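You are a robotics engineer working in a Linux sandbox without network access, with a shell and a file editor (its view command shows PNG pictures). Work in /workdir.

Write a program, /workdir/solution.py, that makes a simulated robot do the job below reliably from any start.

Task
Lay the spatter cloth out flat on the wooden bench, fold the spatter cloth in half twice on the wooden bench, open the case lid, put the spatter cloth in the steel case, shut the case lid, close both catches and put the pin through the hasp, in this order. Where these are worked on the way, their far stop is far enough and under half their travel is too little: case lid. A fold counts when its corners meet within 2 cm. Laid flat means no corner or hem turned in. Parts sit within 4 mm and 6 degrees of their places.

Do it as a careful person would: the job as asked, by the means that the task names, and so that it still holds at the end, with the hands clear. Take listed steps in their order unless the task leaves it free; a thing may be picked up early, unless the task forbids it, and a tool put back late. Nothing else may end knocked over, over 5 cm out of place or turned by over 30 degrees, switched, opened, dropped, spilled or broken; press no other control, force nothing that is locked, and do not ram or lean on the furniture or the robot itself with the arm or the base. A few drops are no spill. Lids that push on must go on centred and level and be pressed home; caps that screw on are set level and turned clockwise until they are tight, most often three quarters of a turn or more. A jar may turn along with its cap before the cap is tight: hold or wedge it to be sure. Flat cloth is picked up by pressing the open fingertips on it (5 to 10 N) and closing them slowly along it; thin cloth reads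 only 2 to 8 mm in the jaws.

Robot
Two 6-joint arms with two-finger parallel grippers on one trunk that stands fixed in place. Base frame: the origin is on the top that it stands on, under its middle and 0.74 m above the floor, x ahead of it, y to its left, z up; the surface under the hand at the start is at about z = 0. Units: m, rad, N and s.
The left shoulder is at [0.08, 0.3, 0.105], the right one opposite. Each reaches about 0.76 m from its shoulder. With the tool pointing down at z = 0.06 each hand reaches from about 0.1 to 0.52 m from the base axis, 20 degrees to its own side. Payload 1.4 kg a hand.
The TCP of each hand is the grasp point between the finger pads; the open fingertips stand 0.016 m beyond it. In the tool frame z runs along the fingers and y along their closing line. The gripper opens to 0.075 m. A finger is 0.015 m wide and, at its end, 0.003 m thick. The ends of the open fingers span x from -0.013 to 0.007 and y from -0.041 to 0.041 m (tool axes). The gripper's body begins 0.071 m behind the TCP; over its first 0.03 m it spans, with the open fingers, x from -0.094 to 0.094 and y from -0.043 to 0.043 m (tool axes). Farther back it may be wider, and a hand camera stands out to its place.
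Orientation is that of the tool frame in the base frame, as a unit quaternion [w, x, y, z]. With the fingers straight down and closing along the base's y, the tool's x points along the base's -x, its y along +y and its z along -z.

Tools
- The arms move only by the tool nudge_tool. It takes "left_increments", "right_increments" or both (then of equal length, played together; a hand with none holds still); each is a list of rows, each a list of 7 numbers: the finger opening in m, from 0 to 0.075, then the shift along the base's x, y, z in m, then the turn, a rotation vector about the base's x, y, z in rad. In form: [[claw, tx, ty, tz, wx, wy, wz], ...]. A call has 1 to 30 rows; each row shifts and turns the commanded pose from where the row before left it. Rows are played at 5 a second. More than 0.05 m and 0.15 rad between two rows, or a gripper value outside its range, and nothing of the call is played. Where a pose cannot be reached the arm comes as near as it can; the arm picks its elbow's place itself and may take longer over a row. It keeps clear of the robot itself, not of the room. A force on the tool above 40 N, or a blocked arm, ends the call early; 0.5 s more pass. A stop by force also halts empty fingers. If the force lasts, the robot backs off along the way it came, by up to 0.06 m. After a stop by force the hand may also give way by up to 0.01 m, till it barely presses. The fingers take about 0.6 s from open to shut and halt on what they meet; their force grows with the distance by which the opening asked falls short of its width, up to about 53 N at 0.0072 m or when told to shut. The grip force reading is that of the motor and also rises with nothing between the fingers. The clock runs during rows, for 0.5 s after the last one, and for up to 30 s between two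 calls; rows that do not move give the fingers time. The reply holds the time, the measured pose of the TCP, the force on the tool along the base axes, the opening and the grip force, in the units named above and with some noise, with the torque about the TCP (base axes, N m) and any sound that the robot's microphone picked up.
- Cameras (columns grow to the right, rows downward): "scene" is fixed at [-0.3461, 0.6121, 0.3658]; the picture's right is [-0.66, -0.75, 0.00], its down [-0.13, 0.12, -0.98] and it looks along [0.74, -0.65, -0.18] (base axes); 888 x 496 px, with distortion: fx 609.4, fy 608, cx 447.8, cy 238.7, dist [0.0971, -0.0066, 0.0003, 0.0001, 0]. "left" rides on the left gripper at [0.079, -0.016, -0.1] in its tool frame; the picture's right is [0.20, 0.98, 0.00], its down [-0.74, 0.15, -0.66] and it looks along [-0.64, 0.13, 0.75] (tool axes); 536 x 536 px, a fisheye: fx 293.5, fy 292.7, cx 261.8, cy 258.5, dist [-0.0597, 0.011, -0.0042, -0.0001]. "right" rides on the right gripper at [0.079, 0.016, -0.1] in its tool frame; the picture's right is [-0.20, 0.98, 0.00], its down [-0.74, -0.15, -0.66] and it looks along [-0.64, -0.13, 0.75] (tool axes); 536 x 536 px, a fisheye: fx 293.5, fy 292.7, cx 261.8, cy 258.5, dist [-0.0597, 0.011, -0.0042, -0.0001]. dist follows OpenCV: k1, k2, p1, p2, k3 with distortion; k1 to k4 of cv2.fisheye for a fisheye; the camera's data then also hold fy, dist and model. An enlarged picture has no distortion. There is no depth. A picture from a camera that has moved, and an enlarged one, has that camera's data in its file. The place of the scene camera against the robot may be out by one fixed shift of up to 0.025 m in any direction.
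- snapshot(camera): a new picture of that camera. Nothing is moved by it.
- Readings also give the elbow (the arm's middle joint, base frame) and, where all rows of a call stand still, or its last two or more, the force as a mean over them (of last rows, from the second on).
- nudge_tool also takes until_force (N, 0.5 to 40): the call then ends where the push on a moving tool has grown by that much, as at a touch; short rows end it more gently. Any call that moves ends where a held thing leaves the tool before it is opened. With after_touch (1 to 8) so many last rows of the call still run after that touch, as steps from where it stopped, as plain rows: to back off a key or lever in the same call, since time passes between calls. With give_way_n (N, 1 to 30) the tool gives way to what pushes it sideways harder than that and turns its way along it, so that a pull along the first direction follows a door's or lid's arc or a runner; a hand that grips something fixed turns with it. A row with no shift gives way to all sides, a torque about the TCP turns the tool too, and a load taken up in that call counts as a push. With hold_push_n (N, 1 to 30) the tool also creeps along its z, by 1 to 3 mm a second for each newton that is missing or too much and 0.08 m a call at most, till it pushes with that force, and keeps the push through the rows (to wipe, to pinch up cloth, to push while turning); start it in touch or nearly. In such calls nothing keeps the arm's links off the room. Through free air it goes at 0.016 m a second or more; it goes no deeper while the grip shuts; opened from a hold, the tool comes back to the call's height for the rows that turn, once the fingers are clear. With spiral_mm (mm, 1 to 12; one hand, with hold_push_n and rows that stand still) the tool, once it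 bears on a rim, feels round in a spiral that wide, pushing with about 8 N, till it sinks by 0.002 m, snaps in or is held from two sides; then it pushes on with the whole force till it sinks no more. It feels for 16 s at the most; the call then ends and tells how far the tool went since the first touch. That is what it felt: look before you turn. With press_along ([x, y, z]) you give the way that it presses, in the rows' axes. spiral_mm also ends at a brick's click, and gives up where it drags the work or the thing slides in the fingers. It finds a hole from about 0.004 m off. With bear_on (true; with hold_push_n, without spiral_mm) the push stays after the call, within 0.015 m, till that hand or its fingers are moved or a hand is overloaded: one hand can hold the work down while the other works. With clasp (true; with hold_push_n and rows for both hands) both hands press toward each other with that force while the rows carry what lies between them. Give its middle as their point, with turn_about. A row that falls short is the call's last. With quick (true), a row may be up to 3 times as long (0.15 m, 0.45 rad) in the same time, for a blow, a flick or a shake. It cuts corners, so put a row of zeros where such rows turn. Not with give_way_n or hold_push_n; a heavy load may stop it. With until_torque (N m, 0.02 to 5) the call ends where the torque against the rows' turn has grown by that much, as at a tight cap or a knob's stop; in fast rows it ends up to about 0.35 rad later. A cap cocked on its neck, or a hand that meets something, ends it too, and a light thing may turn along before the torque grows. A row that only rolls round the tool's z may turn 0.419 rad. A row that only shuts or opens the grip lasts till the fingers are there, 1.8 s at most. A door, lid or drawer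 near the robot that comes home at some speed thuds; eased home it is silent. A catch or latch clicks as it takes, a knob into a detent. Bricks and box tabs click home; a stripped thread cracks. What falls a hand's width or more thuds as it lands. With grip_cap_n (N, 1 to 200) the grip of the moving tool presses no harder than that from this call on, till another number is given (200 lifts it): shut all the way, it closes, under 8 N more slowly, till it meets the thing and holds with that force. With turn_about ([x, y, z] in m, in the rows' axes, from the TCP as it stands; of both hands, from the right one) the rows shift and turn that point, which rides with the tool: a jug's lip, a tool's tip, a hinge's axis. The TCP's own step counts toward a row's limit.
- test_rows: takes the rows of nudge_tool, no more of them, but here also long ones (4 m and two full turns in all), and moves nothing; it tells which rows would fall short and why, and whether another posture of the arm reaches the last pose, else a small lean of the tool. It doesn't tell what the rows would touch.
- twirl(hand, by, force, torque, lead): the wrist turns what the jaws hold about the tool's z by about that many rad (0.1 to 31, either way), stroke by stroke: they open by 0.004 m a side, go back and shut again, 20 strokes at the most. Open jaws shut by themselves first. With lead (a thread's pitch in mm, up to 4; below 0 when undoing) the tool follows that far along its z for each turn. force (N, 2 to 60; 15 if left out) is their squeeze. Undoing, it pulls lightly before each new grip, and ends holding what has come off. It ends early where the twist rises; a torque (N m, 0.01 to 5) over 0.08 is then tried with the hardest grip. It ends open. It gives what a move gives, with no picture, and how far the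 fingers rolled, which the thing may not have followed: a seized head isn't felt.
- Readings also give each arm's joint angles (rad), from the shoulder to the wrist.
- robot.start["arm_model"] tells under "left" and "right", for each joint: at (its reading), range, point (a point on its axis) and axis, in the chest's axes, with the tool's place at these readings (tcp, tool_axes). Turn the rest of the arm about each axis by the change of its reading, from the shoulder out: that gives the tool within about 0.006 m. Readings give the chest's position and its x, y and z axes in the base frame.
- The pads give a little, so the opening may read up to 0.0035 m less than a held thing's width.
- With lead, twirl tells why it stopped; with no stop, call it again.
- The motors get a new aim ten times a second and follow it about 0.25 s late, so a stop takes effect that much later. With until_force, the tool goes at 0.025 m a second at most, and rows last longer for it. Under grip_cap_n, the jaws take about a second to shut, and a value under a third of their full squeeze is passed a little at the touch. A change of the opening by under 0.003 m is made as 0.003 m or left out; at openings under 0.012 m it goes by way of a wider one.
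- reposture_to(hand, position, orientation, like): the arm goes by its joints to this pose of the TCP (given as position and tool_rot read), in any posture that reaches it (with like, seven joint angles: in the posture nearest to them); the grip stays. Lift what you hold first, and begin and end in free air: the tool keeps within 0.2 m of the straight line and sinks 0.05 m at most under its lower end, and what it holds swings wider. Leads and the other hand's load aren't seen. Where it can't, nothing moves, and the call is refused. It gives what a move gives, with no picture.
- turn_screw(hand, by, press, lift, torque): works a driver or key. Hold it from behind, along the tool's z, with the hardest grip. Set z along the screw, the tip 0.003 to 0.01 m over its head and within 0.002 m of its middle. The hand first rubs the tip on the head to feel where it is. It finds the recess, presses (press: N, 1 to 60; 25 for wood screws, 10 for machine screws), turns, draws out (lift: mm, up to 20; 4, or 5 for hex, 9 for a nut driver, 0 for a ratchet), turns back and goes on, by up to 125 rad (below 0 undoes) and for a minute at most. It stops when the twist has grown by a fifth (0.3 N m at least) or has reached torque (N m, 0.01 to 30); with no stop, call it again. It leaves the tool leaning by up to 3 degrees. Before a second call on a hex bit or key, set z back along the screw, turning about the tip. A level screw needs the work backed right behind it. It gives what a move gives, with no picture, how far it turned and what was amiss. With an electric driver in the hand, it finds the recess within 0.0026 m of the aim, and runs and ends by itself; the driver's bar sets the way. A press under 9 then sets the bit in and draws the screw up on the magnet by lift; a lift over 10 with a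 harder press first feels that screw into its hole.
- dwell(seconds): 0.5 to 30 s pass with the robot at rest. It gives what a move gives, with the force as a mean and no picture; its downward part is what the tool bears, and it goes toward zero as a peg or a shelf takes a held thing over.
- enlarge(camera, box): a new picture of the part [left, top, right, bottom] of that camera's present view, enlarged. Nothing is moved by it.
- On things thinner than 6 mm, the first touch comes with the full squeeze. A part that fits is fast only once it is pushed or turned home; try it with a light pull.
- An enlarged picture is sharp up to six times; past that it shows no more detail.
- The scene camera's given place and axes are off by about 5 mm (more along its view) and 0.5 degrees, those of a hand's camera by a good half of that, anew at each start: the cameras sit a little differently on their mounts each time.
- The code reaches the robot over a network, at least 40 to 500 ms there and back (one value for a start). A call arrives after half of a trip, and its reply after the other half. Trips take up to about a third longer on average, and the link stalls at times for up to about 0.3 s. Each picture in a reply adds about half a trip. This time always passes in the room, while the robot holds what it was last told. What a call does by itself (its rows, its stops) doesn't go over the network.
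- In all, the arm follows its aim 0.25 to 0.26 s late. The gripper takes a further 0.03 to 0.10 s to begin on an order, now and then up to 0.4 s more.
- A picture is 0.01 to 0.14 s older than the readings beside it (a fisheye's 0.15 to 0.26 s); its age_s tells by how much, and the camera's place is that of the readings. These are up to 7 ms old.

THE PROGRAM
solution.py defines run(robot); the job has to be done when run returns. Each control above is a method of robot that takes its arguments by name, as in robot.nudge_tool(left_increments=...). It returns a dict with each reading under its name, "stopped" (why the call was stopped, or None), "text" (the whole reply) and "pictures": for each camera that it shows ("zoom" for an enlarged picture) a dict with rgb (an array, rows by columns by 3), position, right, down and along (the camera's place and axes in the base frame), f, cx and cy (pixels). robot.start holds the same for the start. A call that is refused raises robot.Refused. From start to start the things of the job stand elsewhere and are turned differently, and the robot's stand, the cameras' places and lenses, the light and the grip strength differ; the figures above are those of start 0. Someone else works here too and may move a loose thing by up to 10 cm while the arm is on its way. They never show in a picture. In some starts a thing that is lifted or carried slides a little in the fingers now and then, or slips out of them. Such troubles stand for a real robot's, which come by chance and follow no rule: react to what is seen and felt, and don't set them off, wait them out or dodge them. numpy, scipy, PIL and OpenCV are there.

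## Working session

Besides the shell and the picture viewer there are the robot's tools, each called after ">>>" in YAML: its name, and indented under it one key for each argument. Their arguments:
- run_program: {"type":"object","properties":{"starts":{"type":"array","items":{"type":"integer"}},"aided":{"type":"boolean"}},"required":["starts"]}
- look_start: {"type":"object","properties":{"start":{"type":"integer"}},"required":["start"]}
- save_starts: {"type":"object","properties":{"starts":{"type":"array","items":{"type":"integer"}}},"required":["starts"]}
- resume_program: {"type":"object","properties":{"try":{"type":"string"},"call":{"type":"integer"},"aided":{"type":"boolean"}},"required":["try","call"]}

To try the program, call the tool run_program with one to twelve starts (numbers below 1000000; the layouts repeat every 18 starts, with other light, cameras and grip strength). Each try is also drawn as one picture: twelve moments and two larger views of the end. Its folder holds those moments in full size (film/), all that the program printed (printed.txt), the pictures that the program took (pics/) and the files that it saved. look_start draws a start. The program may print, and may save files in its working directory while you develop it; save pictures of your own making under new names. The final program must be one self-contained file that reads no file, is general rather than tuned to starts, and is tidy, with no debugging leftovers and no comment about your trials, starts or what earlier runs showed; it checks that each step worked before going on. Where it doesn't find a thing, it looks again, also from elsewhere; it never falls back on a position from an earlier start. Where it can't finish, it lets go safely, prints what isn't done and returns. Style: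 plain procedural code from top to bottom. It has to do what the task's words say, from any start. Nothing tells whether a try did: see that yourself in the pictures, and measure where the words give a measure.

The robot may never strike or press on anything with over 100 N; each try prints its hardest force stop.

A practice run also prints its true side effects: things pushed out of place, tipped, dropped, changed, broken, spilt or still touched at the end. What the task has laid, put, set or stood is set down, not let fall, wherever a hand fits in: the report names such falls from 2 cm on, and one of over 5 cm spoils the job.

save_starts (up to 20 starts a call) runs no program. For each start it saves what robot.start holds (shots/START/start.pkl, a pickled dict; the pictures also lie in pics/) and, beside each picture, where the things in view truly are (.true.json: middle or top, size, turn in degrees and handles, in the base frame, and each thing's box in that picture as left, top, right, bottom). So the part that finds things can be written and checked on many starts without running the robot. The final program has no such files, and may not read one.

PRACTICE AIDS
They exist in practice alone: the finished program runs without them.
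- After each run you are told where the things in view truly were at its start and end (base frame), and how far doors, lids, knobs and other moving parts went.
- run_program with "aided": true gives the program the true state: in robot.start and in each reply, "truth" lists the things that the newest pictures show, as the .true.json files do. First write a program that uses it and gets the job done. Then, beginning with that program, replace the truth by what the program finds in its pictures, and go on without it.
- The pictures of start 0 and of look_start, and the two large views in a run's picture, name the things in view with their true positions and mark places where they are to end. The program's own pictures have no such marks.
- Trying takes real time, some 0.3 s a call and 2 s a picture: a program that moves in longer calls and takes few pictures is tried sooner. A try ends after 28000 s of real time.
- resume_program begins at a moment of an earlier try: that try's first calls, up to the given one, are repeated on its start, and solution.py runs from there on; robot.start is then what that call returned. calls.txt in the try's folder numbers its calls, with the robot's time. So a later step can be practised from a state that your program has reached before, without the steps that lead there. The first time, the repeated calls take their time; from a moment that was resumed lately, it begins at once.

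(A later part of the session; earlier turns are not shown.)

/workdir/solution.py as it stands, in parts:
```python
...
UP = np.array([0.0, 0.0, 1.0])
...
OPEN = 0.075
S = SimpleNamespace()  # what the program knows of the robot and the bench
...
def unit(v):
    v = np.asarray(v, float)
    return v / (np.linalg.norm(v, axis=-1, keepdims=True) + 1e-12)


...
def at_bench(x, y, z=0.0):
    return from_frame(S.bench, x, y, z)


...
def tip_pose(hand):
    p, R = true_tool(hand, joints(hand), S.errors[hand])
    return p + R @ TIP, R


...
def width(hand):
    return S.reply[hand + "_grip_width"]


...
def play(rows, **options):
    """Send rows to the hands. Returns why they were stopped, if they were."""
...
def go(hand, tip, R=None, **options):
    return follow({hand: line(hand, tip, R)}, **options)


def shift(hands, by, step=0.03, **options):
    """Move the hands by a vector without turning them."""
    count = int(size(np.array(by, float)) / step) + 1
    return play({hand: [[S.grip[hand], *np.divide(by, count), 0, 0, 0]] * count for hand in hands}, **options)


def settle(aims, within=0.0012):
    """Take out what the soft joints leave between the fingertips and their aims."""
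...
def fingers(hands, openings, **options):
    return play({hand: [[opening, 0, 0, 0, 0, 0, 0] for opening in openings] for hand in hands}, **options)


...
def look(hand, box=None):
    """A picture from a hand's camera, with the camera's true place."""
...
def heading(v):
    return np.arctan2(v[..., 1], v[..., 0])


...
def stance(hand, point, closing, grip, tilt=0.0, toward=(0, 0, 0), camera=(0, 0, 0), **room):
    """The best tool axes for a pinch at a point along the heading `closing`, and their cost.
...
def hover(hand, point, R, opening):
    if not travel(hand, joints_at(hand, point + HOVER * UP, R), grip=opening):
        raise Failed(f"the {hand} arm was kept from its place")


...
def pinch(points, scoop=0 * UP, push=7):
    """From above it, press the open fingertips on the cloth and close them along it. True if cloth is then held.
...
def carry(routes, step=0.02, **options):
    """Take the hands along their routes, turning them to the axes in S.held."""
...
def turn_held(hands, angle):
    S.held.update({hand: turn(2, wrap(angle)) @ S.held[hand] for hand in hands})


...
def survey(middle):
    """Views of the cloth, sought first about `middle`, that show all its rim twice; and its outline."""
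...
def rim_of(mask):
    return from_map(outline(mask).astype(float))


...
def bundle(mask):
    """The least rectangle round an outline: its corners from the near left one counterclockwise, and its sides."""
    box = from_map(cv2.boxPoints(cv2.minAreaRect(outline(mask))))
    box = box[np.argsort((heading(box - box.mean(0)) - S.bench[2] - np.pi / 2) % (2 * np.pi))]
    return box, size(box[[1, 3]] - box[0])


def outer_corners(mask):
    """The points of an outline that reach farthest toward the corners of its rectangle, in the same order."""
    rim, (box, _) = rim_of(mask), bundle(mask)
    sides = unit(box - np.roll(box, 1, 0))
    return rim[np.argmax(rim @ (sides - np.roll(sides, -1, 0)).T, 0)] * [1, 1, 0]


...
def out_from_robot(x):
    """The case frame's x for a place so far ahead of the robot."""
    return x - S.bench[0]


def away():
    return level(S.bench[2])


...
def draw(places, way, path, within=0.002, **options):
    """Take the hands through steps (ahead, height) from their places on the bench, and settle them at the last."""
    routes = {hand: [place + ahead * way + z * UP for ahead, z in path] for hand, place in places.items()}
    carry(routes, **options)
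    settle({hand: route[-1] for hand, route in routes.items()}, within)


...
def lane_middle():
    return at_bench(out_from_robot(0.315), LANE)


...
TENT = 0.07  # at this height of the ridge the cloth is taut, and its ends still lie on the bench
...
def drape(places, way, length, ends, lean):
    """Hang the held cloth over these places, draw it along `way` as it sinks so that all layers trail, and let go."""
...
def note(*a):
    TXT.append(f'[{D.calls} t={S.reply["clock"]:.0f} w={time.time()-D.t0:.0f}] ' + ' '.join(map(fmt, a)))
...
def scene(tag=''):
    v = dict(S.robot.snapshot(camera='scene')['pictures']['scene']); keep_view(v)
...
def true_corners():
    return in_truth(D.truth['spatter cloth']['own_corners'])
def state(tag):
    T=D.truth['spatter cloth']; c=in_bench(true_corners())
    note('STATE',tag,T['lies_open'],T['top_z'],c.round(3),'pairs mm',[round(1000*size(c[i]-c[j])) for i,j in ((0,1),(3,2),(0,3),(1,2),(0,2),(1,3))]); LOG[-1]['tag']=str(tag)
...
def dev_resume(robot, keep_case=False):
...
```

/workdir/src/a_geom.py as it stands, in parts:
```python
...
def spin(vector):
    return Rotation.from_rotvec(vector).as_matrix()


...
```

```bash
cd /workdir; cat src/c_move.py
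```

```text
# ---------------------------------------------------------------- keeping clear

# The case's frame has x along the hinge and y from the catches to the hinge. The bench's frame is the case's as it
# is first found. In it, these bound the free bench:
LEAFLET_X, TRAY_X, TRAY_Y, FIXTURE_Y = 0.12, -0.025, -0.507, 0.2
PILE = 0.09  # what lies loose on the bench is no higher


def from_frame(frame, x, y, z):
    return np.stack(np.broadcast_arrays(x, y, z), -1) @ turn(2, frame[2]).T + [frame[0], frame[1], 0]


def to_frame(frame, points):
    return (np.asarray(points, float) - [frame[0], frame[1], 0]) @ turn(2, frame[2])


def at_case(x, y, z=0.0):
    return from_frame(S.case, x, y, z)


def at_bench(x, y, z=0.0):
    return from_frame(S.bench, x, y, z)


def in_bench(points):
    return to_frame(S.bench, points)


def body(hand, q, grip, errors=None):
    """Centres and radii of spheres that cover the arm. The fingers come first and the upper arm last."""
    errors = S.errors[hand] if errors is None else errors
    half = grip / 2
    finger = ((0.002, 0.002, 0.012, 0.004), (-0.002, 0.003, 0, 0.008), (-0.008, 0.004, -0.015, 0.012),
              (-0.012, 0.007, -0.035, 0.016), (-0.006, 0.012, -0.058, 0.015), (-0.04, 0.008, -0.052, 0.02),
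              (-0.08, 0.012, -0.06, 0.014))
    gripper = [[x, side * (half + y), z, r] for x, y, z, r in finger for side in (1, -1)]
    gripper += [[x, y, -0.083, 0.017] for x in (-0.078, -0.044, -0.012) for y in (-0.03, 0.03)]
    gripper += [[-0.07, 0, -0.105, 0.03], [-0.044, 0, -0.115, 0.034], [-0.044, 0, -0.15, 0.034],
                [0.03, -0.008 * SIDE[hand], -0.11, 0.01], [0.085, -0.016 * SIDE[hand], -0.104, 0.02]]
    parts = ([[0, 0, z, 0.038] for z in (0, 0.07, 0.14, 0.2)],
             [[0, 0, 0, 0.05]] + [[-0.06, 0, z, 0.035] for z in (0.05, 0.11, 0.17)],
             [[-0.07, 0, 0, 0.044], [-0.03, 0, -0.04, 0.035], [0, 0, -0.074, 0.045]], gripper)
    centres = [origin[..., None, :] + np.array(part)[:, :3] @ np.swapaxes(R, -1, -2)
               for (origin, R), part in zip(links(hand, q + errors[:6]), parts)]
    radii = np.concatenate([np.array(part)[:, 3] for part in parts[::-1]])
    return np.concatenate(centres[::-1], -2) + errors[6:9], radii


def box_distance(points, low, high):
    gap = np.maximum(np.array(low) - points, points - np.array(high))
    return size(np.maximum(gap, 0)) + np.minimum(gap.max(-1), 0)


def own_clearance(hand, q, grip, other):
    """How far the arm keeps from the robot itself, beyond the room that the robot insists on."""
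    centres, radii = body(hand, q, grip, np.zeros(9))
    own = size(centres[..., :-4, None, :] - centres[..., None, -4:-1, :]).min(-1) - radii[-1] - 0.012
    own[..., -4:] = 1
    centres, radii = centres[..., :-4, :], radii[:-4]
    gaps = [own, size(centres[..., :2]) - np.where(centres[..., 2] < 0.12, 0.062, 0.04)]
    gaps += [box_distance(centres, [0.025, y - 0.1, -1], [0.095, y + 0.1, 0.07]) - 0.017 for y in (-0.3, 0.3)]
    if other is not False:
        other = joints(OTHER[hand]) if other is True else other
        theirs, their_radii = body(OTHER[hand], other, S.grip[OTHER[hand]], np.zeros(9))
        squares = (centres ** 2).sum(-1)[..., None] + (theirs ** 2).sum(-1)[..., None, :]
        apart = np.sqrt(abs(squares - 2 * centres @ np.swapaxes(theirs, -1, -2)))
        gaps.append((apart - their_radii).min(-1) - 0.015)
    return (np.min(gaps, 0) - radii).min(-1)


def case_boxes():
    """The ring, the catches, and the shut case with its handle or the walls and lid of the open one."""
    boxes = [([-0.14, -0.087], [-0.106, -0.063, 0.056]), ([-0.088, -0.14], [0.088, -0.106, 0.06])]
    boxes += [([x - 0.018, -0.168], [x + 0.018, -0.106, 0.042]) for x in (-0.07, 0.07)]
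    if not S.lid_open:
        return boxes + [([-0.112, -0.115], [0.112, 0.12, 0.056]), ([-0.052, -0.072], [0.052, -0.058, 0.088])]
    boxes += [([x - 0.003, -0.115], [x + 0.003, 0.115, 0.05]) for x in (-0.109, 0.109)]
    boxes += [([-0.112, y], [0.112, 0.19, z]) for y, z in ((0.106, 0.09), (0.115, 0.16), (0.13, 0.29))]
    return boxes + [([-0.112, -0.115], [0.112, -0.106, 0.05])]


def clearance(hand, q, grip=OPEN, floor=0.0, case=True, other=True):
    """The arm's least distance from the room. The bench counts as `floor` high, and not for the fingers at 0."""
    centres, radii = body(hand, q, grip)
    local, radii = in_bench(centres[..., :-4, :]), radii[:-4]
    bench = local[..., 2] - floor
    if floor == 0:
        bench[..., :8] = 1
    boxes = [([-1, -2], [TRAY_X, TRAY_Y, 0.012]), ([-1, -2], [TRAY_X, TRAY_Y - 0.02, 0.045]), ([-1, FIXTURE_Y], [1, 2, 0.075])]
    gaps = [bench, 0.866 * (LEAFLET_X - local[..., 0]) + 0.5 * local[..., 2]]
    gaps += [box_distance(local, [*low, -1], high) for low, high in boxes]
    if case:
        local = to_frame(S.case, centres[..., :-4, :])
        gaps += [box_distance(local, [*low, -1], high) for low, high in case_boxes()]
    return np.nan_to_num(np.minimum((np.min(gaps, 0) - radii).min(-1), own_clearance(hand, q, grip, other)), nan=-1.0)


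# ---------------------------------------------------------------- moving

def joints(hand):
    return read_joints(S.reply, hand)


def tip_pose(hand):
    p, R = true_tool(hand, joints(hand), S.errors[hand])
    return p + R @ TIP, R


def joints_at(hand, tip, R):
    return readings_for(hand, tip - R @ TIP, R)


def width(hand):
    return S.reply[hand + "_grip_width"]


def angle_between(A, B):
    return np.arccos(np.clip(((A * B).sum((-1, -2)) - 1) / 2, -1, 1))


def hand_axes(yaw, lean=0.0):
    """Fingers down and closing across the heading `yaw`, their tips leaning forward along it."""
    return turn(2, yaw) @ turn(1, -np.asarray(lean)) @ DOWN


def play(rows, **options):
    """Send rows to the hands. Returns why they were stopped, if they were."""
    for first in range(0, max(map(len, rows.values())), 30):
        part = {hand: np.array(r[first:first + 30], float) for hand, r in rows.items()}
        S.reply = S.robot.nudge_tool(**{hand + "_increments": r.tolist() for hand, r in part.items()}, **options)
        S.grip.update({hand: r[-1, 0] for hand, r in part.items()})
        if S.reply["stopped"]:
            return S.reply["stopped"]
    return None


def follow(paths, step=0.035, grip=None, **options):
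    """Run the hands together along finely spaced paths of joint readings, at most `step` a row."""
    poses = {hand: forward(hand, path) for hand, path in paths.items()}
    if any(np.isnan(p).any() for p, _ in poses.values()):
        raise Failed("a place is out of reach")
    effort = np.max([np.maximum(size(np.diff(p, axis=0)) / step, angle_between(R[1:], R[:-1]) / 0.135)
                     for p, R in poses.values()], 0)
    effort = np.r_[0, np.cumsum(effort + 1e-6)]
    marks = np.linspace(0, effort[-1], int(effort[-1]) + 2)
    rows = {}
    for hand, path in paths.items():
        p, R = forward(hand, np.stack([np.interp(marks, effort, joint) for joint in np.transpose(path)], -1))
        turns = Rotation.from_matrix(R[1:] @ R[:-1].transpose(0, 2, 1)).as_rotvec()
        rows[hand] = np.c_[np.full(len(turns), S.grip[hand] if grip is None else grip), np.diff(p, axis=0), turns]
    return play(rows, **options)


def through(waypoints, pieces=12):
    """A finely spaced path through joint waypoints."""
    return np.concatenate([np.linspace(a, b, pieces, axis=-2) for a, b in zip(waypoints, waypoints[1:])], -2)


def line(hand, tip, R=None):
    """The joint path on which the fingertips go straight to a place."""
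    start, R0 = tip_pose(hand)
    share = np.linspace(0, 1, 25)[:, None]
    turning = np.zeros(3) if R is None else Rotation.from_matrix(R @ R0.T).as_rotvec()
    return joints_at(hand, start + share * (tip - start), spin(share * turning) @ R0)


def go(hand, tip, R=None, **options):
    return follow({hand: line(hand, tip, R)}, **options)


def shift(hands, by, step=0.03, **options):
    """Move the hands by a vector without turning them."""
    count = int(size(np.array(by, float)) / step) + 1
    return play({hand: [[S.grip[hand], *np.divide(by, count), 0, 0, 0]] * count for hand in hands}, **options)


def settle(aims, within=0.0012):
    """Take out what the soft joints leave between the fingertips and their aims."""
    for gain in (1, 0.8, 0.6, 0.5):
        misses = {hand: aim - tip_pose(hand)[0] for hand, aim in aims.items()}
        rows = {hand: [[S.grip[hand], *miss * min(gain, 0.03 / size(miss)), 0, 0, 0]]
                for hand, miss in misses.items() if size(miss) > within}
        if not rows or play(rows):
            return


def fingers(hands, openings, **options):
    return play({hand: [[opening, 0, 0, 0, 0, 0, 0] for opening in openings] for hand in hands}, **options)


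def travel(hand, goal, grip=None, floor=PILE):
    """Take the arm through free air to the joint readings `goal`, round what is in the way."""
    start = joints(hand)
    spread = np.linspace(0, 0.7, 240)[:, None] * [1, 1, 1, 1, 0.5, 0.3]
    vias = np.clip((start + goal) / 2 + spread * S.random.normal(size=spread.shape), JOINT_LOW + 0.06, JOINT_HIGH - 0.06)
    paths = through([start + 0 * vias, vias, goal + 0 * vias], 9)
    tight = np.maximum(0.03 - clearance(hand, paths, floor=floor), 0) + 0.3 * np.maximum(0.05 - joint_room(paths), 0)
    via = vias[np.argmin(size(vias - start) + size(vias - goal) + 1000 * (tight ** 2).sum(1) + 10 * tight.sum(1))]
    if follow({hand: through([start, via, goal], 20)}, step=0.045, grip=grip):
        raise Failed(f"the {hand} arm met something on its way")
    return size(forward(hand, joints(hand))[0] - forward(hand, goal)[0]) < 0.03


def park(hand):
    """Fold the arm back over its own base, turned aside as far as it must be to keep off the open lid."""
    q = np.array([[post * SIDE[hand], -0.5, 1.95, 1.2, 0, 0] for post in (0.1, 0.4, 0.7, 1.0, 1.3)])
    travel(hand, q[np.argmax(np.minimum(clearance(hand, q, other=False), 0.03))], grip=OPEN)


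# ---------------------------------------------------------------- looking

def arms_in_sight(hand, q):
    """The spheres that can hide something from this hand's camera: its own arm above the wrist, and the other arm."""
    (own, own_radii), (theirs, their_radii) = body(hand, q, OPEN), body(OTHER[hand], joints(OTHER[hand]), OPEN)
    fixed = np.r_[theirs, [arm_base(h) - 0.05 * UP for h in SIDE]]
    fixed = np.broadcast_to(fixed, own.shape[:-2] + fixed.shape)
    return np.concatenate([own[..., -8:, :], fixed], -2), np.r_[own_radii[-8:], their_radii, 0.05, 0.05] + 0.008


def look(hand, box=None):
    """A picture from a hand's camera, with the camera's true place."""
    if box is None:
        view = S.robot.snapshot(camera=hand)["pictures"][hand]
    else:
        view = S.robot.enlarge(camera=hand, box=[int(b) for b in box])["pictures"]["zoom"]
    view = dict(view, hand=hand, q=joints(hand), grip=width(hand), arms=arms_in_sight(hand, joints(hand)))
    view["eye"], view["axes"] = true_camera(hand, view["q"], S.errors[hand])
    keep_view(view)  # dev
    return view


def viewpoints(hand, target, near, far, count=6000, slants=(0, 1)):
    """Reachable joint readings from which the camera sees the target above the fingers."""
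    slant, bearing, roll, distance = S.random.uniform([slants[0], 0, 0, near], [slants[1], 7, 7, far], (count, 4)).T
    camera = turn(2, bearing) @ turn(1, np.pi - slant) @ turn(2, roll)
    eye = target - camera[..., 2] * distance[:, None]
    eye0, axes0 = true_camera(hand, joints(hand), S.errors[hand])
    p0, R0 = true_tool(hand, joints(hand), S.errors[hand])
    R = camera @ turn(0, -0.48) @ axes0.T @ R0
    q = readings_for(hand, eye + R @ (R0.T @ (p0 - eye0)), R)
    good = joint_room(q) > 0.1
    good[good] = clearance(hand, q[good], floor=PILE) > 0.025
    return q[good]


def behind_arms(eye, directions, centres, radii):
    centres = centres - eye[..., None, :]
    grazing = np.sqrt(np.maximum((centres ** 2).sum(-1) - radii ** 2, 0))
    return (directions @ np.swapaxes(centres, -1, -2) > grazing[..., None, :]).any(-1)


def shows(hand, q, spots):
    """Which spots the camera has in clear sight at joint readings q, and the way from it to each."""
    eye, axes = true_camera(hand, q, S.errors[hand])
    lens = S.robot.start["pictures"][hand]
    ways = spots - eye[..., None, :]
    u, v = np.moveaxis(to_pixels(lens, ways @ axes) - [lens["cx"], lens["cy"]], -1, 0)
    clear = (np.hypot(u, v) < 245) & (v < 0.6 * np.maximum(0, abs(u) - 100) - 55)
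    return clear & ~behind_arms(eye, unit(ways), *arms_in_sight(hand, q)), ways


def look_over(hand, spots, views=(), distance=0.35, from_side=False):
    """Take the picture that adds most to what the views so far show of these spots."""
    spots = np.reshape(spots, (-1, 3))
    q = viewpoints(hand, spots.mean(0), 0.6 * distance, 1.5 * distance, 8000, (1.2, 1.7) if from_side else (0, 1))
    if len(q) == 0:
        raise Failed("there is no view of a place")
    clear, ways = shows(hand, q, spots)
    worth = clear * abs(from_side - unit(ways)[..., 2] ** 2) * np.minimum(distance / size(ways), 1)
    for view in views:
        seen, old_ways = shows(view["hand"], view["q"], spots)
        worth *= np.where(seen, 0.4 * np.minimum(size(unit(ways) - unit(old_ways)) / 0.45, 1), 1)
    travel(hand, q[np.argmax(worth.sum(1) / (1 + 0.04 * size(q - joints(hand))))], grip=OPEN)
    return look(hand)


def square(middle, side, count=5):
    """A level grid of spots about a point."""
    steps = np.linspace(-side / 2, side / 2, count)
    return middle + np.array([[x, y, 0] for x in steps for y in steps])


def rough_case(view):
    """The place (x, y, yaw) of the shut case, if this view shows most of it."""
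    mask = case_mask(view)
    if mask is None:
        return None
    points = on_plane(view, outline(mask), CASE_TOP)[:, :2]
    middle, sides, angle = cv2.minAreaRect(points.astype(np.float32) * 1000)
    if min(sides) < 150 or max(sides) > 330:
        return None
    yaws = np.radians(angle) + np.arange(4) * np.pi / 2
    lid = np.stack(np.meshgrid(np.linspace(-0.05, 0.05, 20), np.linspace(-0.09, -0.04, 20), [0.075]), -1)[:, :, 0]
    dark = view["rgb"][..., 1] < 0.6 * np.median(view["rgb"][mask][:, 1])
    handle = [sample(view, dark, lid @ turn(2, yaw).T + np.r_[middle, 0] / 1000).mean() + np.cos(yaw) for yaw in yaws]
    return np.r_[np.array(middle) / 1000, (yaws[np.argmax(handle)] + np.pi) % (2 * np.pi) - np.pi]


def find_case():
    """Find the case, and from views all round it what the readings of each arm are out by."""
    rest = {hand: joints(hand) for hand in SIDE}
    for hand in SIDE:
        shift([hand], [-0.08, 0, 0.02])
        park(hand)
    for hand, y in (("left", 0.1), ("right", -0.1), ("left", 0.3), ("right", -0.3)):
        case = rough_case(look_over(hand, square([0.35, y, 0], 0.3)))
        if case is not None:
            break
        park(hand)
    else:
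        raise Failed("the case was not found")
    S.case, S.bench, views = case, case, []
    for _ in range(2):
        for hand in ("left", "right"):
            park(OTHER[hand])
            q = viewpoints(hand, at_case(0, 0, CASE_TOP), 0.2, 0.45, 12000)
            chosen = [q[0]]
            while len(chosen) < 10:
                chosen.append(q[np.argmax(size((q[:, None] - chosen) * [2, 1.5, 1.5, 1.5, 1, 0.7]).min(1))])
            while chosen:
                travel(hand, chosen.pop(np.argmin(size(chosen - joints(hand)))))
                views.append(look(hand))
        S.case, S.errors, left_over = fit_errors(views, S.case, rest)
        note("case", S.case, "left over", np.percentile(left_over, [50, 80, 100]) * 293, len(left_over))  # dev
        if np.percentile(left_over, 80) < 0.008:
            S.bench = S.case
            return
    raise Failed("the views of the case do not agree")


def locate_case(hand):
    """Look where the case now stands. True if its outline is that of the shut case."""
    park(OTHER[hand])
    views, rim = [], at_case(*np.meshgrid(*[np.linspace(-CASE_HALF, CASE_HALF, 3)] * 2), CASE_TOP / 2)
    for count in range(1, 5):
        views.append(look_over(hand, rim, views, 0.3))
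        lines = [(view["eye"], case_outline(view) @ view["axes"].T) for view in views]
        if count == 1 or sum(len(line) for _, line in lines) < 120:
            continue
        case = S.case
        for scale in (0.04, 0.01, 0.003):
            fit = least_squares(outline_misses, case, x_scale=[0.02, 0.02, 0.05], loss="cauchy", f_scale=scale, args=(lines,))
            case = fit.x
        note("locate", case - S.case, np.percentile(abs(fit.fun), [50, 70, 90]), len(fit.fun), D.truth["steel case"]["centre"], D.truth["steel case"]["yaw"])  # dev
        if np.percentile(abs(fit.fun), 70) < 0.008:
            S.case = case
            return True
    return False


def begin(robot):
    S.robot, S.reply = robot, robot.start
    S.grip = {hand: OPEN for hand in SIDE}
    S.errors = {hand: 0 * ERROR_SPREAD for hand in SIDE}
    S.random = np.random.default_rng(0)
    S.case = S.bench = np.array([0.36, 0.1, 0.0])
    S.lid_open, S.held, S.pin = False, {}, None
```

```bash
cd /workdir
for s in 10 4 118 0 112; do grep -E "STATE fold1" runs/033_start$s/log.txt | cut -c1-30; done; sed -n '152,156p' runs/033_start10/calls.txt | cut -c1-120
cat > src/x19.py <<'E'


LIMIT = 2000
def quick_close(hands, opening):
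    play({h: [[o, 0, 0, 0.0002 * (-1) ** k, 0, 0, 0] for k, o in enumerate([*np.arange(0, opening - 0.003, 0.004)[::-1], 0, 0, 0])] for h in hands})
def st(tag):
    look('right'); state(tag)
def main(robot):
    dev_resume(robot)
    mask = survey(lane_middle())[1]; state('strip')
    corners = outer_corners(mask)
    crease, way = corners[:2].mean(0), unit(corners[1] - corners[0]); across = np.cross(UP, way)
    rim = rim_of(mask) - crease; mid = (rim[abs(rim @ way) < 0.03] @ across); near, far = mid.min(), mid.max()
    M = crease + (near + 0.006) * across; centre = crease + (near + far) / 2 * across
    note('strip', near, far, (true_corners().mean(0) - crease) @ way)
    R, cost = stance('right', M, heading(way), OPEN); note('stance', cost, R[:, 0], R[:, 2])
    hover('right', M, R, OPEN)
    pinch({'right': M}); st('gathered')
    go('right', M + 0.03 * UP); st('raised'); scene()
    go('right', M + 0.008 * UP); fingers(['right'], [.012, .025, .04]); shift(['right'], .04 * UP); st('released')
    R = stance('right', centre + .006 * UP, heading(way), .05)[0]
    go('right', centre + 0.045 * UP, R, grip=.05); go('right', centre + 0.008 * UP); settle({'right': centre + .005 * UP}); st('over')
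    quick_close(['right'], .05); S.held['right'] = tip_pose('right')[1]; st('closed'); note('width', width('right'))
    draw({'right': centre}, way, [(0, TENT)], 0.003, step=0.012); st('tent'); scene()
    length, right = 0.135, np.cross(away(), UP)
    carry({"right": [tip_pose("right")[0] * [1, 1, 0] + (length + 0.025) * UP]}, 0.012); scene()
    turn_held(["right"], heading(right) - heading(way))
    drape({"right": at_bench(out_from_robot(0.315), -0.21)}, right, length, [(0.135, length - 0.08), (0.175, 0.03), (0.2, 0.016)], 0.6)
    mask = survey(lane_middle())[1]; state('fold2'); note('box', bundle(mask)[1])
    print('\n'.join(l[:170] for l in TXT if 'STATE' in l or 'width' in l or 'box' in l))
E
python3 dev/mk.py x19 33; python3 -c "import ast;ast.parse(open('solution.py').read())"
```

```text
[154 t=279 w=535] STATE fold1 
[141 t=266 w=498] STATE fold1 
[228 t=400 w=829] STATE fold1 
[160 t=314 w=589] STATE fold1 
[210 t=421 w=809] STATE fold1 
152 273.8 s snapshot
153 278.8 s nudge_tool
154 278.9 s snapshot
155 284.4 s nudge_tool
156 285.6 s nudge_tool
```

>>> resume_program:
  try: "033_start10"
  call: 154
  aided: true

```text
start 10: the program ran to its end; ended at 379 s after 63 calls; force stops 0; side effects: none; picture: runs/034_start10/film.png
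truly, at the start (base frame, m): spatter cloth middle [0.332, -0.211, 0.019], its own corners [[0.383, -0.148, 0.001], [0.397, -0.301, 0.001], [0.374, -0.216, 0.053], [0.266, -0.121, 0.001]], 27% lying open; wooden bench top [0.345, 0.2, 0.0], turned 90.0 degrees; case lid middle [0.42, 0.088, 0.054], turned to -0.0 degrees (shut 0.0, open 102.0); steel case top [0.42, 0.095, 0.004], turned 0.0 degrees; clamp nut middle [0.395, 0.332, 0.022], turned -90.0 degrees; bracket rib middle [0.485, 0.34, 0.041], turned -90.0 degrees; clamp nut middle [0.32, 0.332, 0.022], turned -90.0 degrees; clamp strap middle [0.425, 0.39, 0.025], turned -90.0 degrees; heel pin middle [0.31, 0.39, 0.025], turned -90.0 degrees; stop pin middle [0.25, 0.334, 0.035], turned -90.0 degrees; clamp strap middle [0.425, 0.446, 0.025], turned -90.0 degrees; stop pin middle [0.25, 0.39, 0.035], turned -90.0 degrees; heel pin middle [0.31, 0.446, 0.025], turned -90.0 degrees; tee weld sample middle [0.345, -0.465, 0.022], turned -90.0 degrees; butt weld sample middle [0.26, -0.439, 0.018], turned -90.0 degrees; stop pin middle [0.25, 0.446, 0.035], turned -90.0 degrees
truly, at the end (base frame, m): spatter cloth middle [0.305, -0.259, 0.006], its own corners [[0.359, -0.17, 0.003], [0.322, -0.176, 0.006], [0.383, -0.19, 0.001], [0.362, -0.172, 0.001]], 27% lying open; wooden bench top [0.345, 0.2, 0.0], turned 90.0 degrees; case lid middle [0.42, 0.088, 0.054], turned to -0.0 degrees (shut 0.0, open 102.0); locking pin middle [0.121, 0.057, 0.008], turned 117.0 degrees; stop pin middle [0.25, 0.334, 0.035], turned -90.0 degrees; stop pin middle [0.25, 0.39, 0.035], turned -90.0 degrees; clamp nut middle [0.32, 0.332, 0.022], turned -90.0 degrees; heel pin middle [0.31, 0.39, 0.025], turned -90.0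 degrees; stop pin middle [0.25, 0.446, 0.035], turned -90.0 degrees; heel pin middle [0.31, 0.446, 0.025], turned -90.0 degrees; clamp nut middle [0.395, 0.332, 0.022], turned -90.0 degrees; butt weld sample middle [0.26, -0.439, 0.018], turned -90.0 degrees; near case catch middle [0.35, -0.053, 0.03], turned to 50.0 degrees (shut 0.0, open 50.0); tee weld sample middle [0.345, -0.465, 0.022], turned -90.0 degrees; clamp strap middle [0.425, 0.39, 0.025], turned -90.0 degrees; clamp strap middle [0.425, 0.446, 0.025], turned -90.0 degrees
truly, parts that move: case lid turns from 0 (shut) to 102 (open) degrees: -0 at the start, -0 to -0 on the way, -0 at the end; near case catch turns from 0 (shut) to 50 (open) degrees: 50 at the start, 50 to 50 on the way, 50 at the end; far case catch turns from 0 (shut) to 50 (open) degrees: 50 at the start, 50 to 50 on the way, 50 at the end
[14 t=306 w=496] STATE strip 0.52 0.014 [[-0.034,-0.182,0.001],[-0.031,-0.184,0.002],[-0.039,-0.489,0.005],[-0.042,-0.486,0.003]] pairs mm [4.0,5.0,304.0,305.0,307.0,302.
[25 t=326 w=550] STATE gathered 0.45 0.041 [[-0.076,-0.184,0.001],[-0.073,-0.186,0.002],[-0.064,-0.48,0.004],[-0.066,-0.477,0.002]] pairs mm [4.0,4.0,293.0,294.0,296.0,29
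[27 t=328 w=555] STATE raised 0.45 0.047 [[-0.077,-0.185,0.001],[-0.074,-0.187,0.003],[-0.064,-0.479,0.004],[-0.066,-0.476,0.002]] pairs mm [4.0,4.0,291.0,292.0,294.0,289
[32 t=332 w=567] STATE released 0.45 0.036 [[-0.078,-0.183,0.001],[-0.075,-0.185,0.002],[-0.065,-0.481,0.004],[-0.067,-0.478,0.003]] pairs mm [4.0,4.0,295.0,296.0,298.0,2
[37 t=336 w=575] STATE over 0.45 0.036 [[-0.078,-0.183,0.001],[-0.075,-0.185,0.002],[-0.065,-0.481,0.004],[-0.067,-0.478,0.003]] pairs mm [4.0,4.0,295.0,296.0,298.0,293.0
[39 t=340 w=588] STATE closed 0.43 0.044 [[-0.076,-0.19,0.001],[-0.073,-0.197,0.003],[-0.062,-0.476,0.004],[-0.064,-0.474,0.003]] pairs mm [8.0,3.0,284.0,279.0,286.0,277.
[39 t=340 w=588] width 0.0078
[42 t=343 w=601] STATE tent 0.31 0.109 [[-0.073,-0.227,0.001],[-0.071,-0.234,0.003],[-0.045,-0.438,0.003],[-0.048,-0.436,0.001]] pairs mm [8.0,4.0,210.0,206.0,213.0,203.0
[63 t=379 w=701] STATE fold2 0.27 0.043 [[-0.061,-0.265,0.003],[-0.098,-0.271,0.006],[-0.037,-0.285,0.001],[-0.058,-0.267,0.001]] pairs mm [38.0,28.0,4.0,63.0,31.0,41.0]
[63 t=379 w=701] box [0.1645,0.1601]
```

```bash
cd /workdir; N=30 python3 dev/v28.py 5 st,main,drape 34:10 >/dev/null; grep -E "stance|carry" runs/034_start10/log.txt | grep -v "tip" | cut -c1-170
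```

```text
[14 t=306 w=496] stance 0.002481 [-0.9993,0.0362,-0.0] [0.0,-0.0,-1.0]
[39 t=340 w=588] carry right room 0.33 clear 0.04498 jump 0.0526 z [-0.03,-0.01,-1.0] y [0.02,1.0,-0.01]
[43 t=343 w=603] carry right room 0.1367 clear 0.08197 jump 0.06449 z [0.11,0.11,-0.99] y [0.03,0.99,0.11]
[45 t=346 w=615] carry right room 0.133 clear 0.08495 jump 0.07371 z [0.04,0.18,-0.98] y [-0.0,0.98,0.18]
[48 t=350 w=631] carry right room 0.141 clear 0.09533 jump 0.02319 z [-0.03,-0.03,-1.0] y [-0.02,1.0,-0.03]
[50 t=353 w=643] carry right room 0.203 clear 0.03183 jump 0.05462 z [-0.04,0.54,-0.84] y [0.02,0.84,0.54]
[55 t=359 w=673] carry right room 0.1426 clear 0.03157 jump 0.04186 z [0.03,0.48,-0.88] y [0.02,0.88,0.48]
```

View /workdir/dev/a.png

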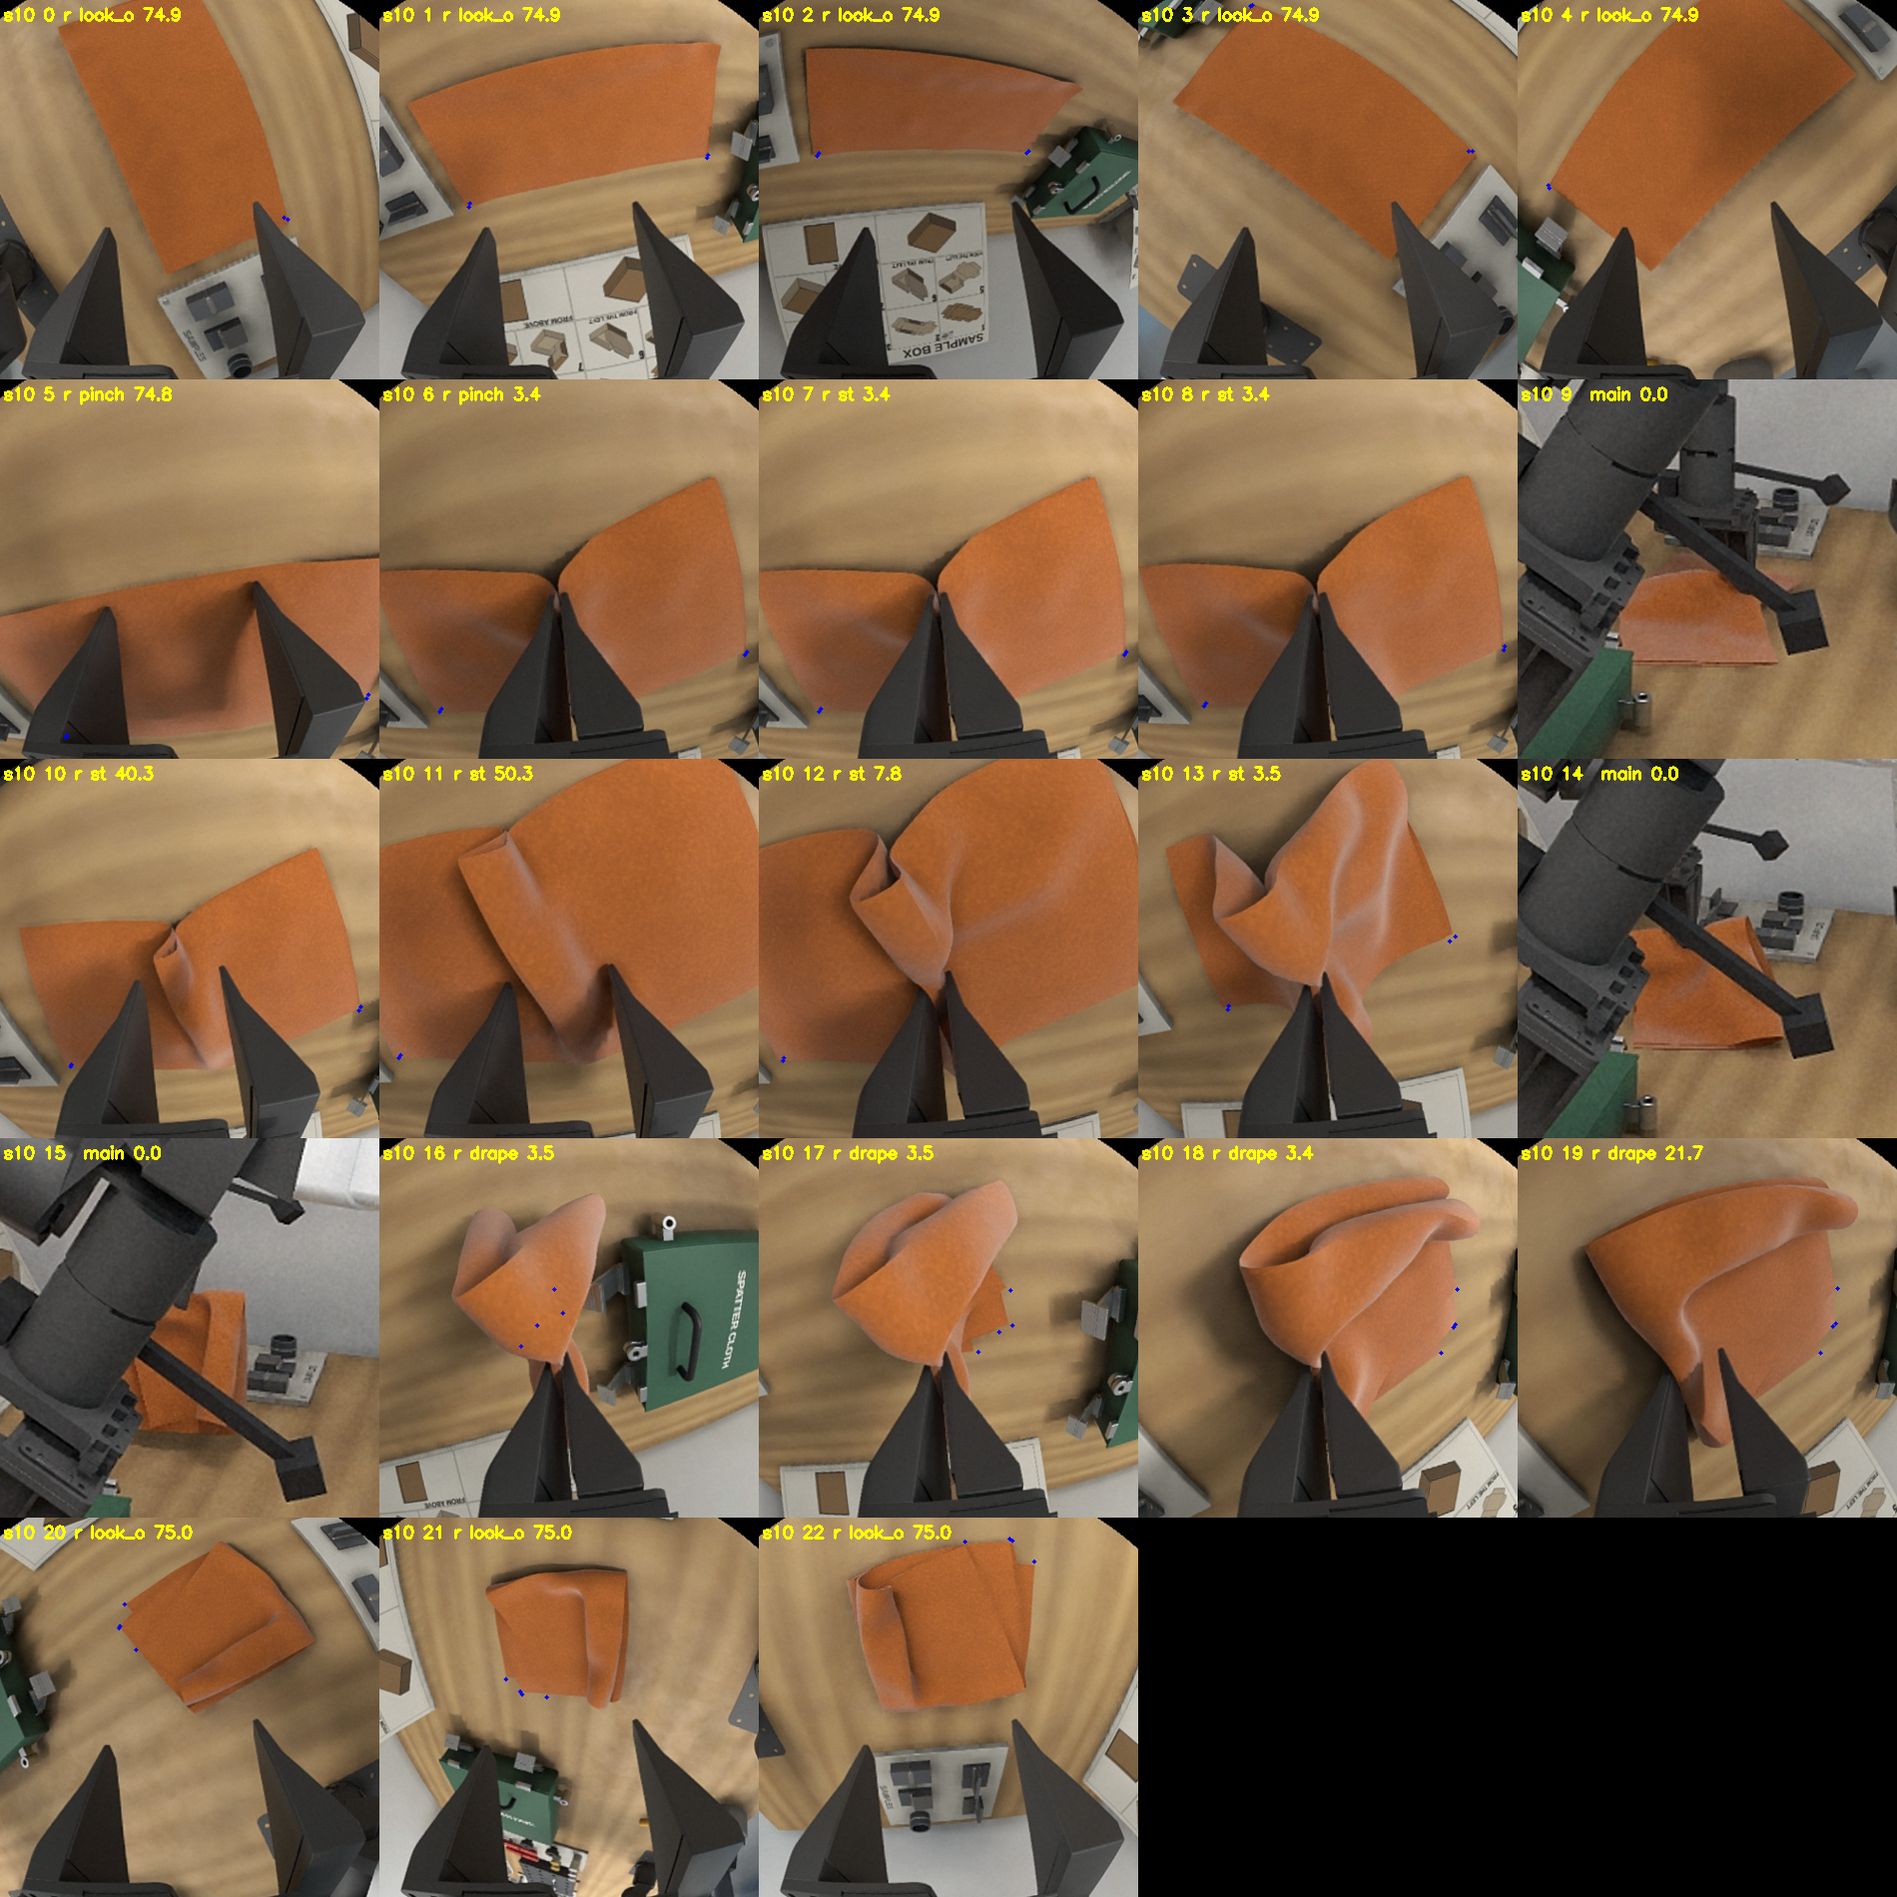

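```bash
cd /workdir; python3 - <<'E'
s=open('src/x19.py').read()
a=s.index("    go('right', M + 0.03"); b=s.index("    mask = survey(lane_middle())[1]; state('fold2')")
s=s[:a]+'''    length, right = 0.185, np.cross(away(), UP)
    carry({"right": [M + 0.05 * across + 0.08 * UP]}, 0.012); st('tent')
    S.held['right'] = spin(0.5 * np.cross(UP, across)) @ S.held['right']
    carry({"right": [M + 0.1 * across + (length + 0.025) * UP]}, 0.012); st('hang'); scene(); note('tool', tip_pose('right')[1][:, 2])
    turn_held(["right"], heading(right) - heading(way))
    drape({"right": at_bench(out_from_robot(0.33), -0.2)}, right, length, [(0.135, length - 0.08), (0.2, 0.05), (0.235, 0.016)], 0.6)
'''+s[b:]
open('src/x19.py','w').write(s)
E
python3 dev/mk.py x19 33
```

```text
(no output)
```

>>> resume_program:
  try: "033_start10"
  call: 154
  aided: true

```text
start 10: the program ran to its end; ended at 371 s after 54 calls; force stops 0; side effects: none; picture: runs/035_start10/film.png
truly, at the start (base frame, m): spatter cloth middle [0.332, -0.211, 0.019], its own corners [[0.383, -0.148, 0.001], [0.397, -0.301, 0.001], [0.374, -0.216, 0.053], [0.266, -0.121, 0.001]], 27% lying open; wooden bench top [0.345, 0.2, 0.0], turned 90.0 degrees; case lid middle [0.42, 0.088, 0.054], turned to -0.0 degrees (shut 0.0, open 102.0); steel case top [0.42, 0.095, 0.004], turned 0.0 degrees; clamp nut middle [0.395, 0.332, 0.022], turned -90.0 degrees; bracket rib middle [0.485, 0.34, 0.041], turned -90.0 degrees; clamp nut middle [0.32, 0.332, 0.022], turned -90.0 degrees; clamp strap middle [0.425, 0.39, 0.025], turned -90.0 degrees; heel pin middle [0.31, 0.39, 0.025], turned -90.0 degrees; stop pin middle [0.25, 0.334, 0.035], turned -90.0 degrees; clamp strap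 middle [0.425, 0.446, 0.025], turned -90.0 degrees; stop pin middle [0.25, 0.39, 0.035], turned -90.0 degrees; heel pin middle [0.31, 0.446, 0.025], turned -90.0 degrees; tee weld sample middle [0.345, -0.465, 0.022], turned -90.0 degrees; butt weld sample middle [0.26, -0.439, 0.018], turned -90.0 degrees; stop pin middle [0.25, 0.446, 0.035], turned -90.0 degrees
truly, at the end (base frame, m): spatter cloth middle [0.357, -0.267, 0.011], its own corners [[0.33, -0.164, 0.004], [0.352, -0.178, 0.014], [0.353, -0.205, 0.001], [0.361, -0.173, 0.001]], 28% lying open; wooden bench top [0.345, 0.2, 0.0], turned 90.0 degrees; case lid middle [0.42, 0.088, 0.054], turned to -0.0 degrees (shut 0.0, open 102.0); locking pin middle [0.121, 0.057, 0.008], turned 117.0 degrees; stop pin middle [0.25, 0.334, 0.035], turned -90.0 degrees; stop pin middle [0.25, 0.39, 0.035], turned -90.0 degrees; clamp nut middle [0.32, 0.332, 0.022], turned -90.0 degrees; heel pin middle [0.31, 0.39, 0.025], turned -90.0 degrees; stop pin middle [0.25, 0.446, 0.035], turned -90.0 degrees; heel pin middle [0.31, 0.446, 0.025], turned -90.0 degrees; clamp nut middle [0.395, 0.332, 0.022], turned -90.0 degrees; butt weld sample middle [0.26, -0.439, 0.018], turned -90.0 degrees; near case catch middle [0.35, -0.053, 0.03], turned to 50.0 degrees (shut 0.0, open 50.0); clamp strap middle [0.425, 0.39, 0.025], turned -90.0 degrees; clamp strap middle [0.425, 0.446, 0.025], turned -90.0 degrees; tee weld sample middle [0.345, -0.465, 0.022], turned -90.0 degrees
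truly, parts that move: case lid turns from 0 (shut) to 102 (open) degrees: -0 at the start, -0 to -0 on the way, -0 at the end; near case catch turns from 0 (shut) to 50 (open) degrees: 50 at the start, 50 to 50 on the way, 50 at the end; far case catch turns from 0 (shut) to 50 (open) degrees: 50 at the start, 50 to 50 on the way, 50 at the end
[14 t=306 w=41] STATE strip 0.52 0.014 [[-0.034,-0.182,0.001],[-0.031,-0.184,0.002],[-0.039,-0.489,0.005],[-0.042,-0.486,0.003]] pairs mm [4.0,5.0,304.0,305.0,307.0,302.0
[25 t=326 w=104] STATE gathered 0.45 0.04 [[-0.065,-0.187,0.001],[-0.064,-0.191,0.003],[-0.066,-0.485,0.004],[-0.068,-0.482,0.003]] pairs mm [5.0,4.0,295.0,294.0,298.0,29
[27 t=329 w=115] STATE tent 0.35 0.101 [[-0.056,-0.204,0.001],[-0.049,-0.216,0.003],[-0.054,-0.463,0.004],[-0.055,-0.46,0.002]] pairs mm [14.0,4.0,256.0,247.0,259.0,244.0
[29 t=332 w=128] STATE hang 0.13 0.234 [[-0.005,-0.318,0.038],[-0.0,-0.328,0.064],[-0.034,-0.376,0.054],[-0.002,-0.357,0.039]] pairs mm [28.0,40.0,39.0,60.0,67.0,38.0]
[54 t=371 w=221] STATE fold2 0.28 0.033 [[-0.09,-0.259,0.004],[-0.068,-0.273,0.014],[-0.067,-0.3,0.001],[-0.059,-0.268,0.001]] pairs mm [28.0,33.0,32.0,30.0,47.0,17.0]
[54 t=371 w=221] box [0.1724,0.1684]
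```

```bash
cd /workdir; grep -E " tool |carry right" runs/035_start10/log.txt | cut -c1-150; FROM=5 N=30 python3 dev/v28.py 5 st,main,drape 35:10 >/dev/null; python3 -c "
import cv2;a=cv2.imread('dev/a.png');cv2.imwrite('dev/a.png',cv2.resize(a,None,fx=.8,fy=.8,interpolation=cv2.INTER_AREA))"
```

```text
[25 t=326 w=104] carry right room 0.2876 clear 0.05196 jump 0.08178 z [-0.04,-0.01,-1.0] y [0.01,1.0,-0.01]
[27 t=329 w=115] carry right room 0.1203 clear 0.07804 jump 0.2714 z [0.25,0.35,-0.9] y [0.09,0.92,0.38]
[30 t=332 w=130] tool [0.2796,0.3555,-0.8919]
[30 t=332 w=130] carry right room 0.117 clear 0.1026 jump 0.0919 z [-0.06,0.64,-0.76] y [0.14,0.76,0.63]
[34 t=337 w=145] carry right room 0.1286 clear 0.09191 jump 0.04879 z [-0.04,0.44,-0.9] y [0.02,0.9,0.44]
[36 t=340 w=155] carry right room 0.1354 clear 0.03218 jump 0.05021 z [-0.32,0.32,-0.89] y [-0.04,0.94,0.35]
[44 t=350 w=194] carry right room 0.1302 clear 0.02291 jump 0.04217 z [-0.11,0.12,-0.99] y [-0.07,0.99,0.13]
```

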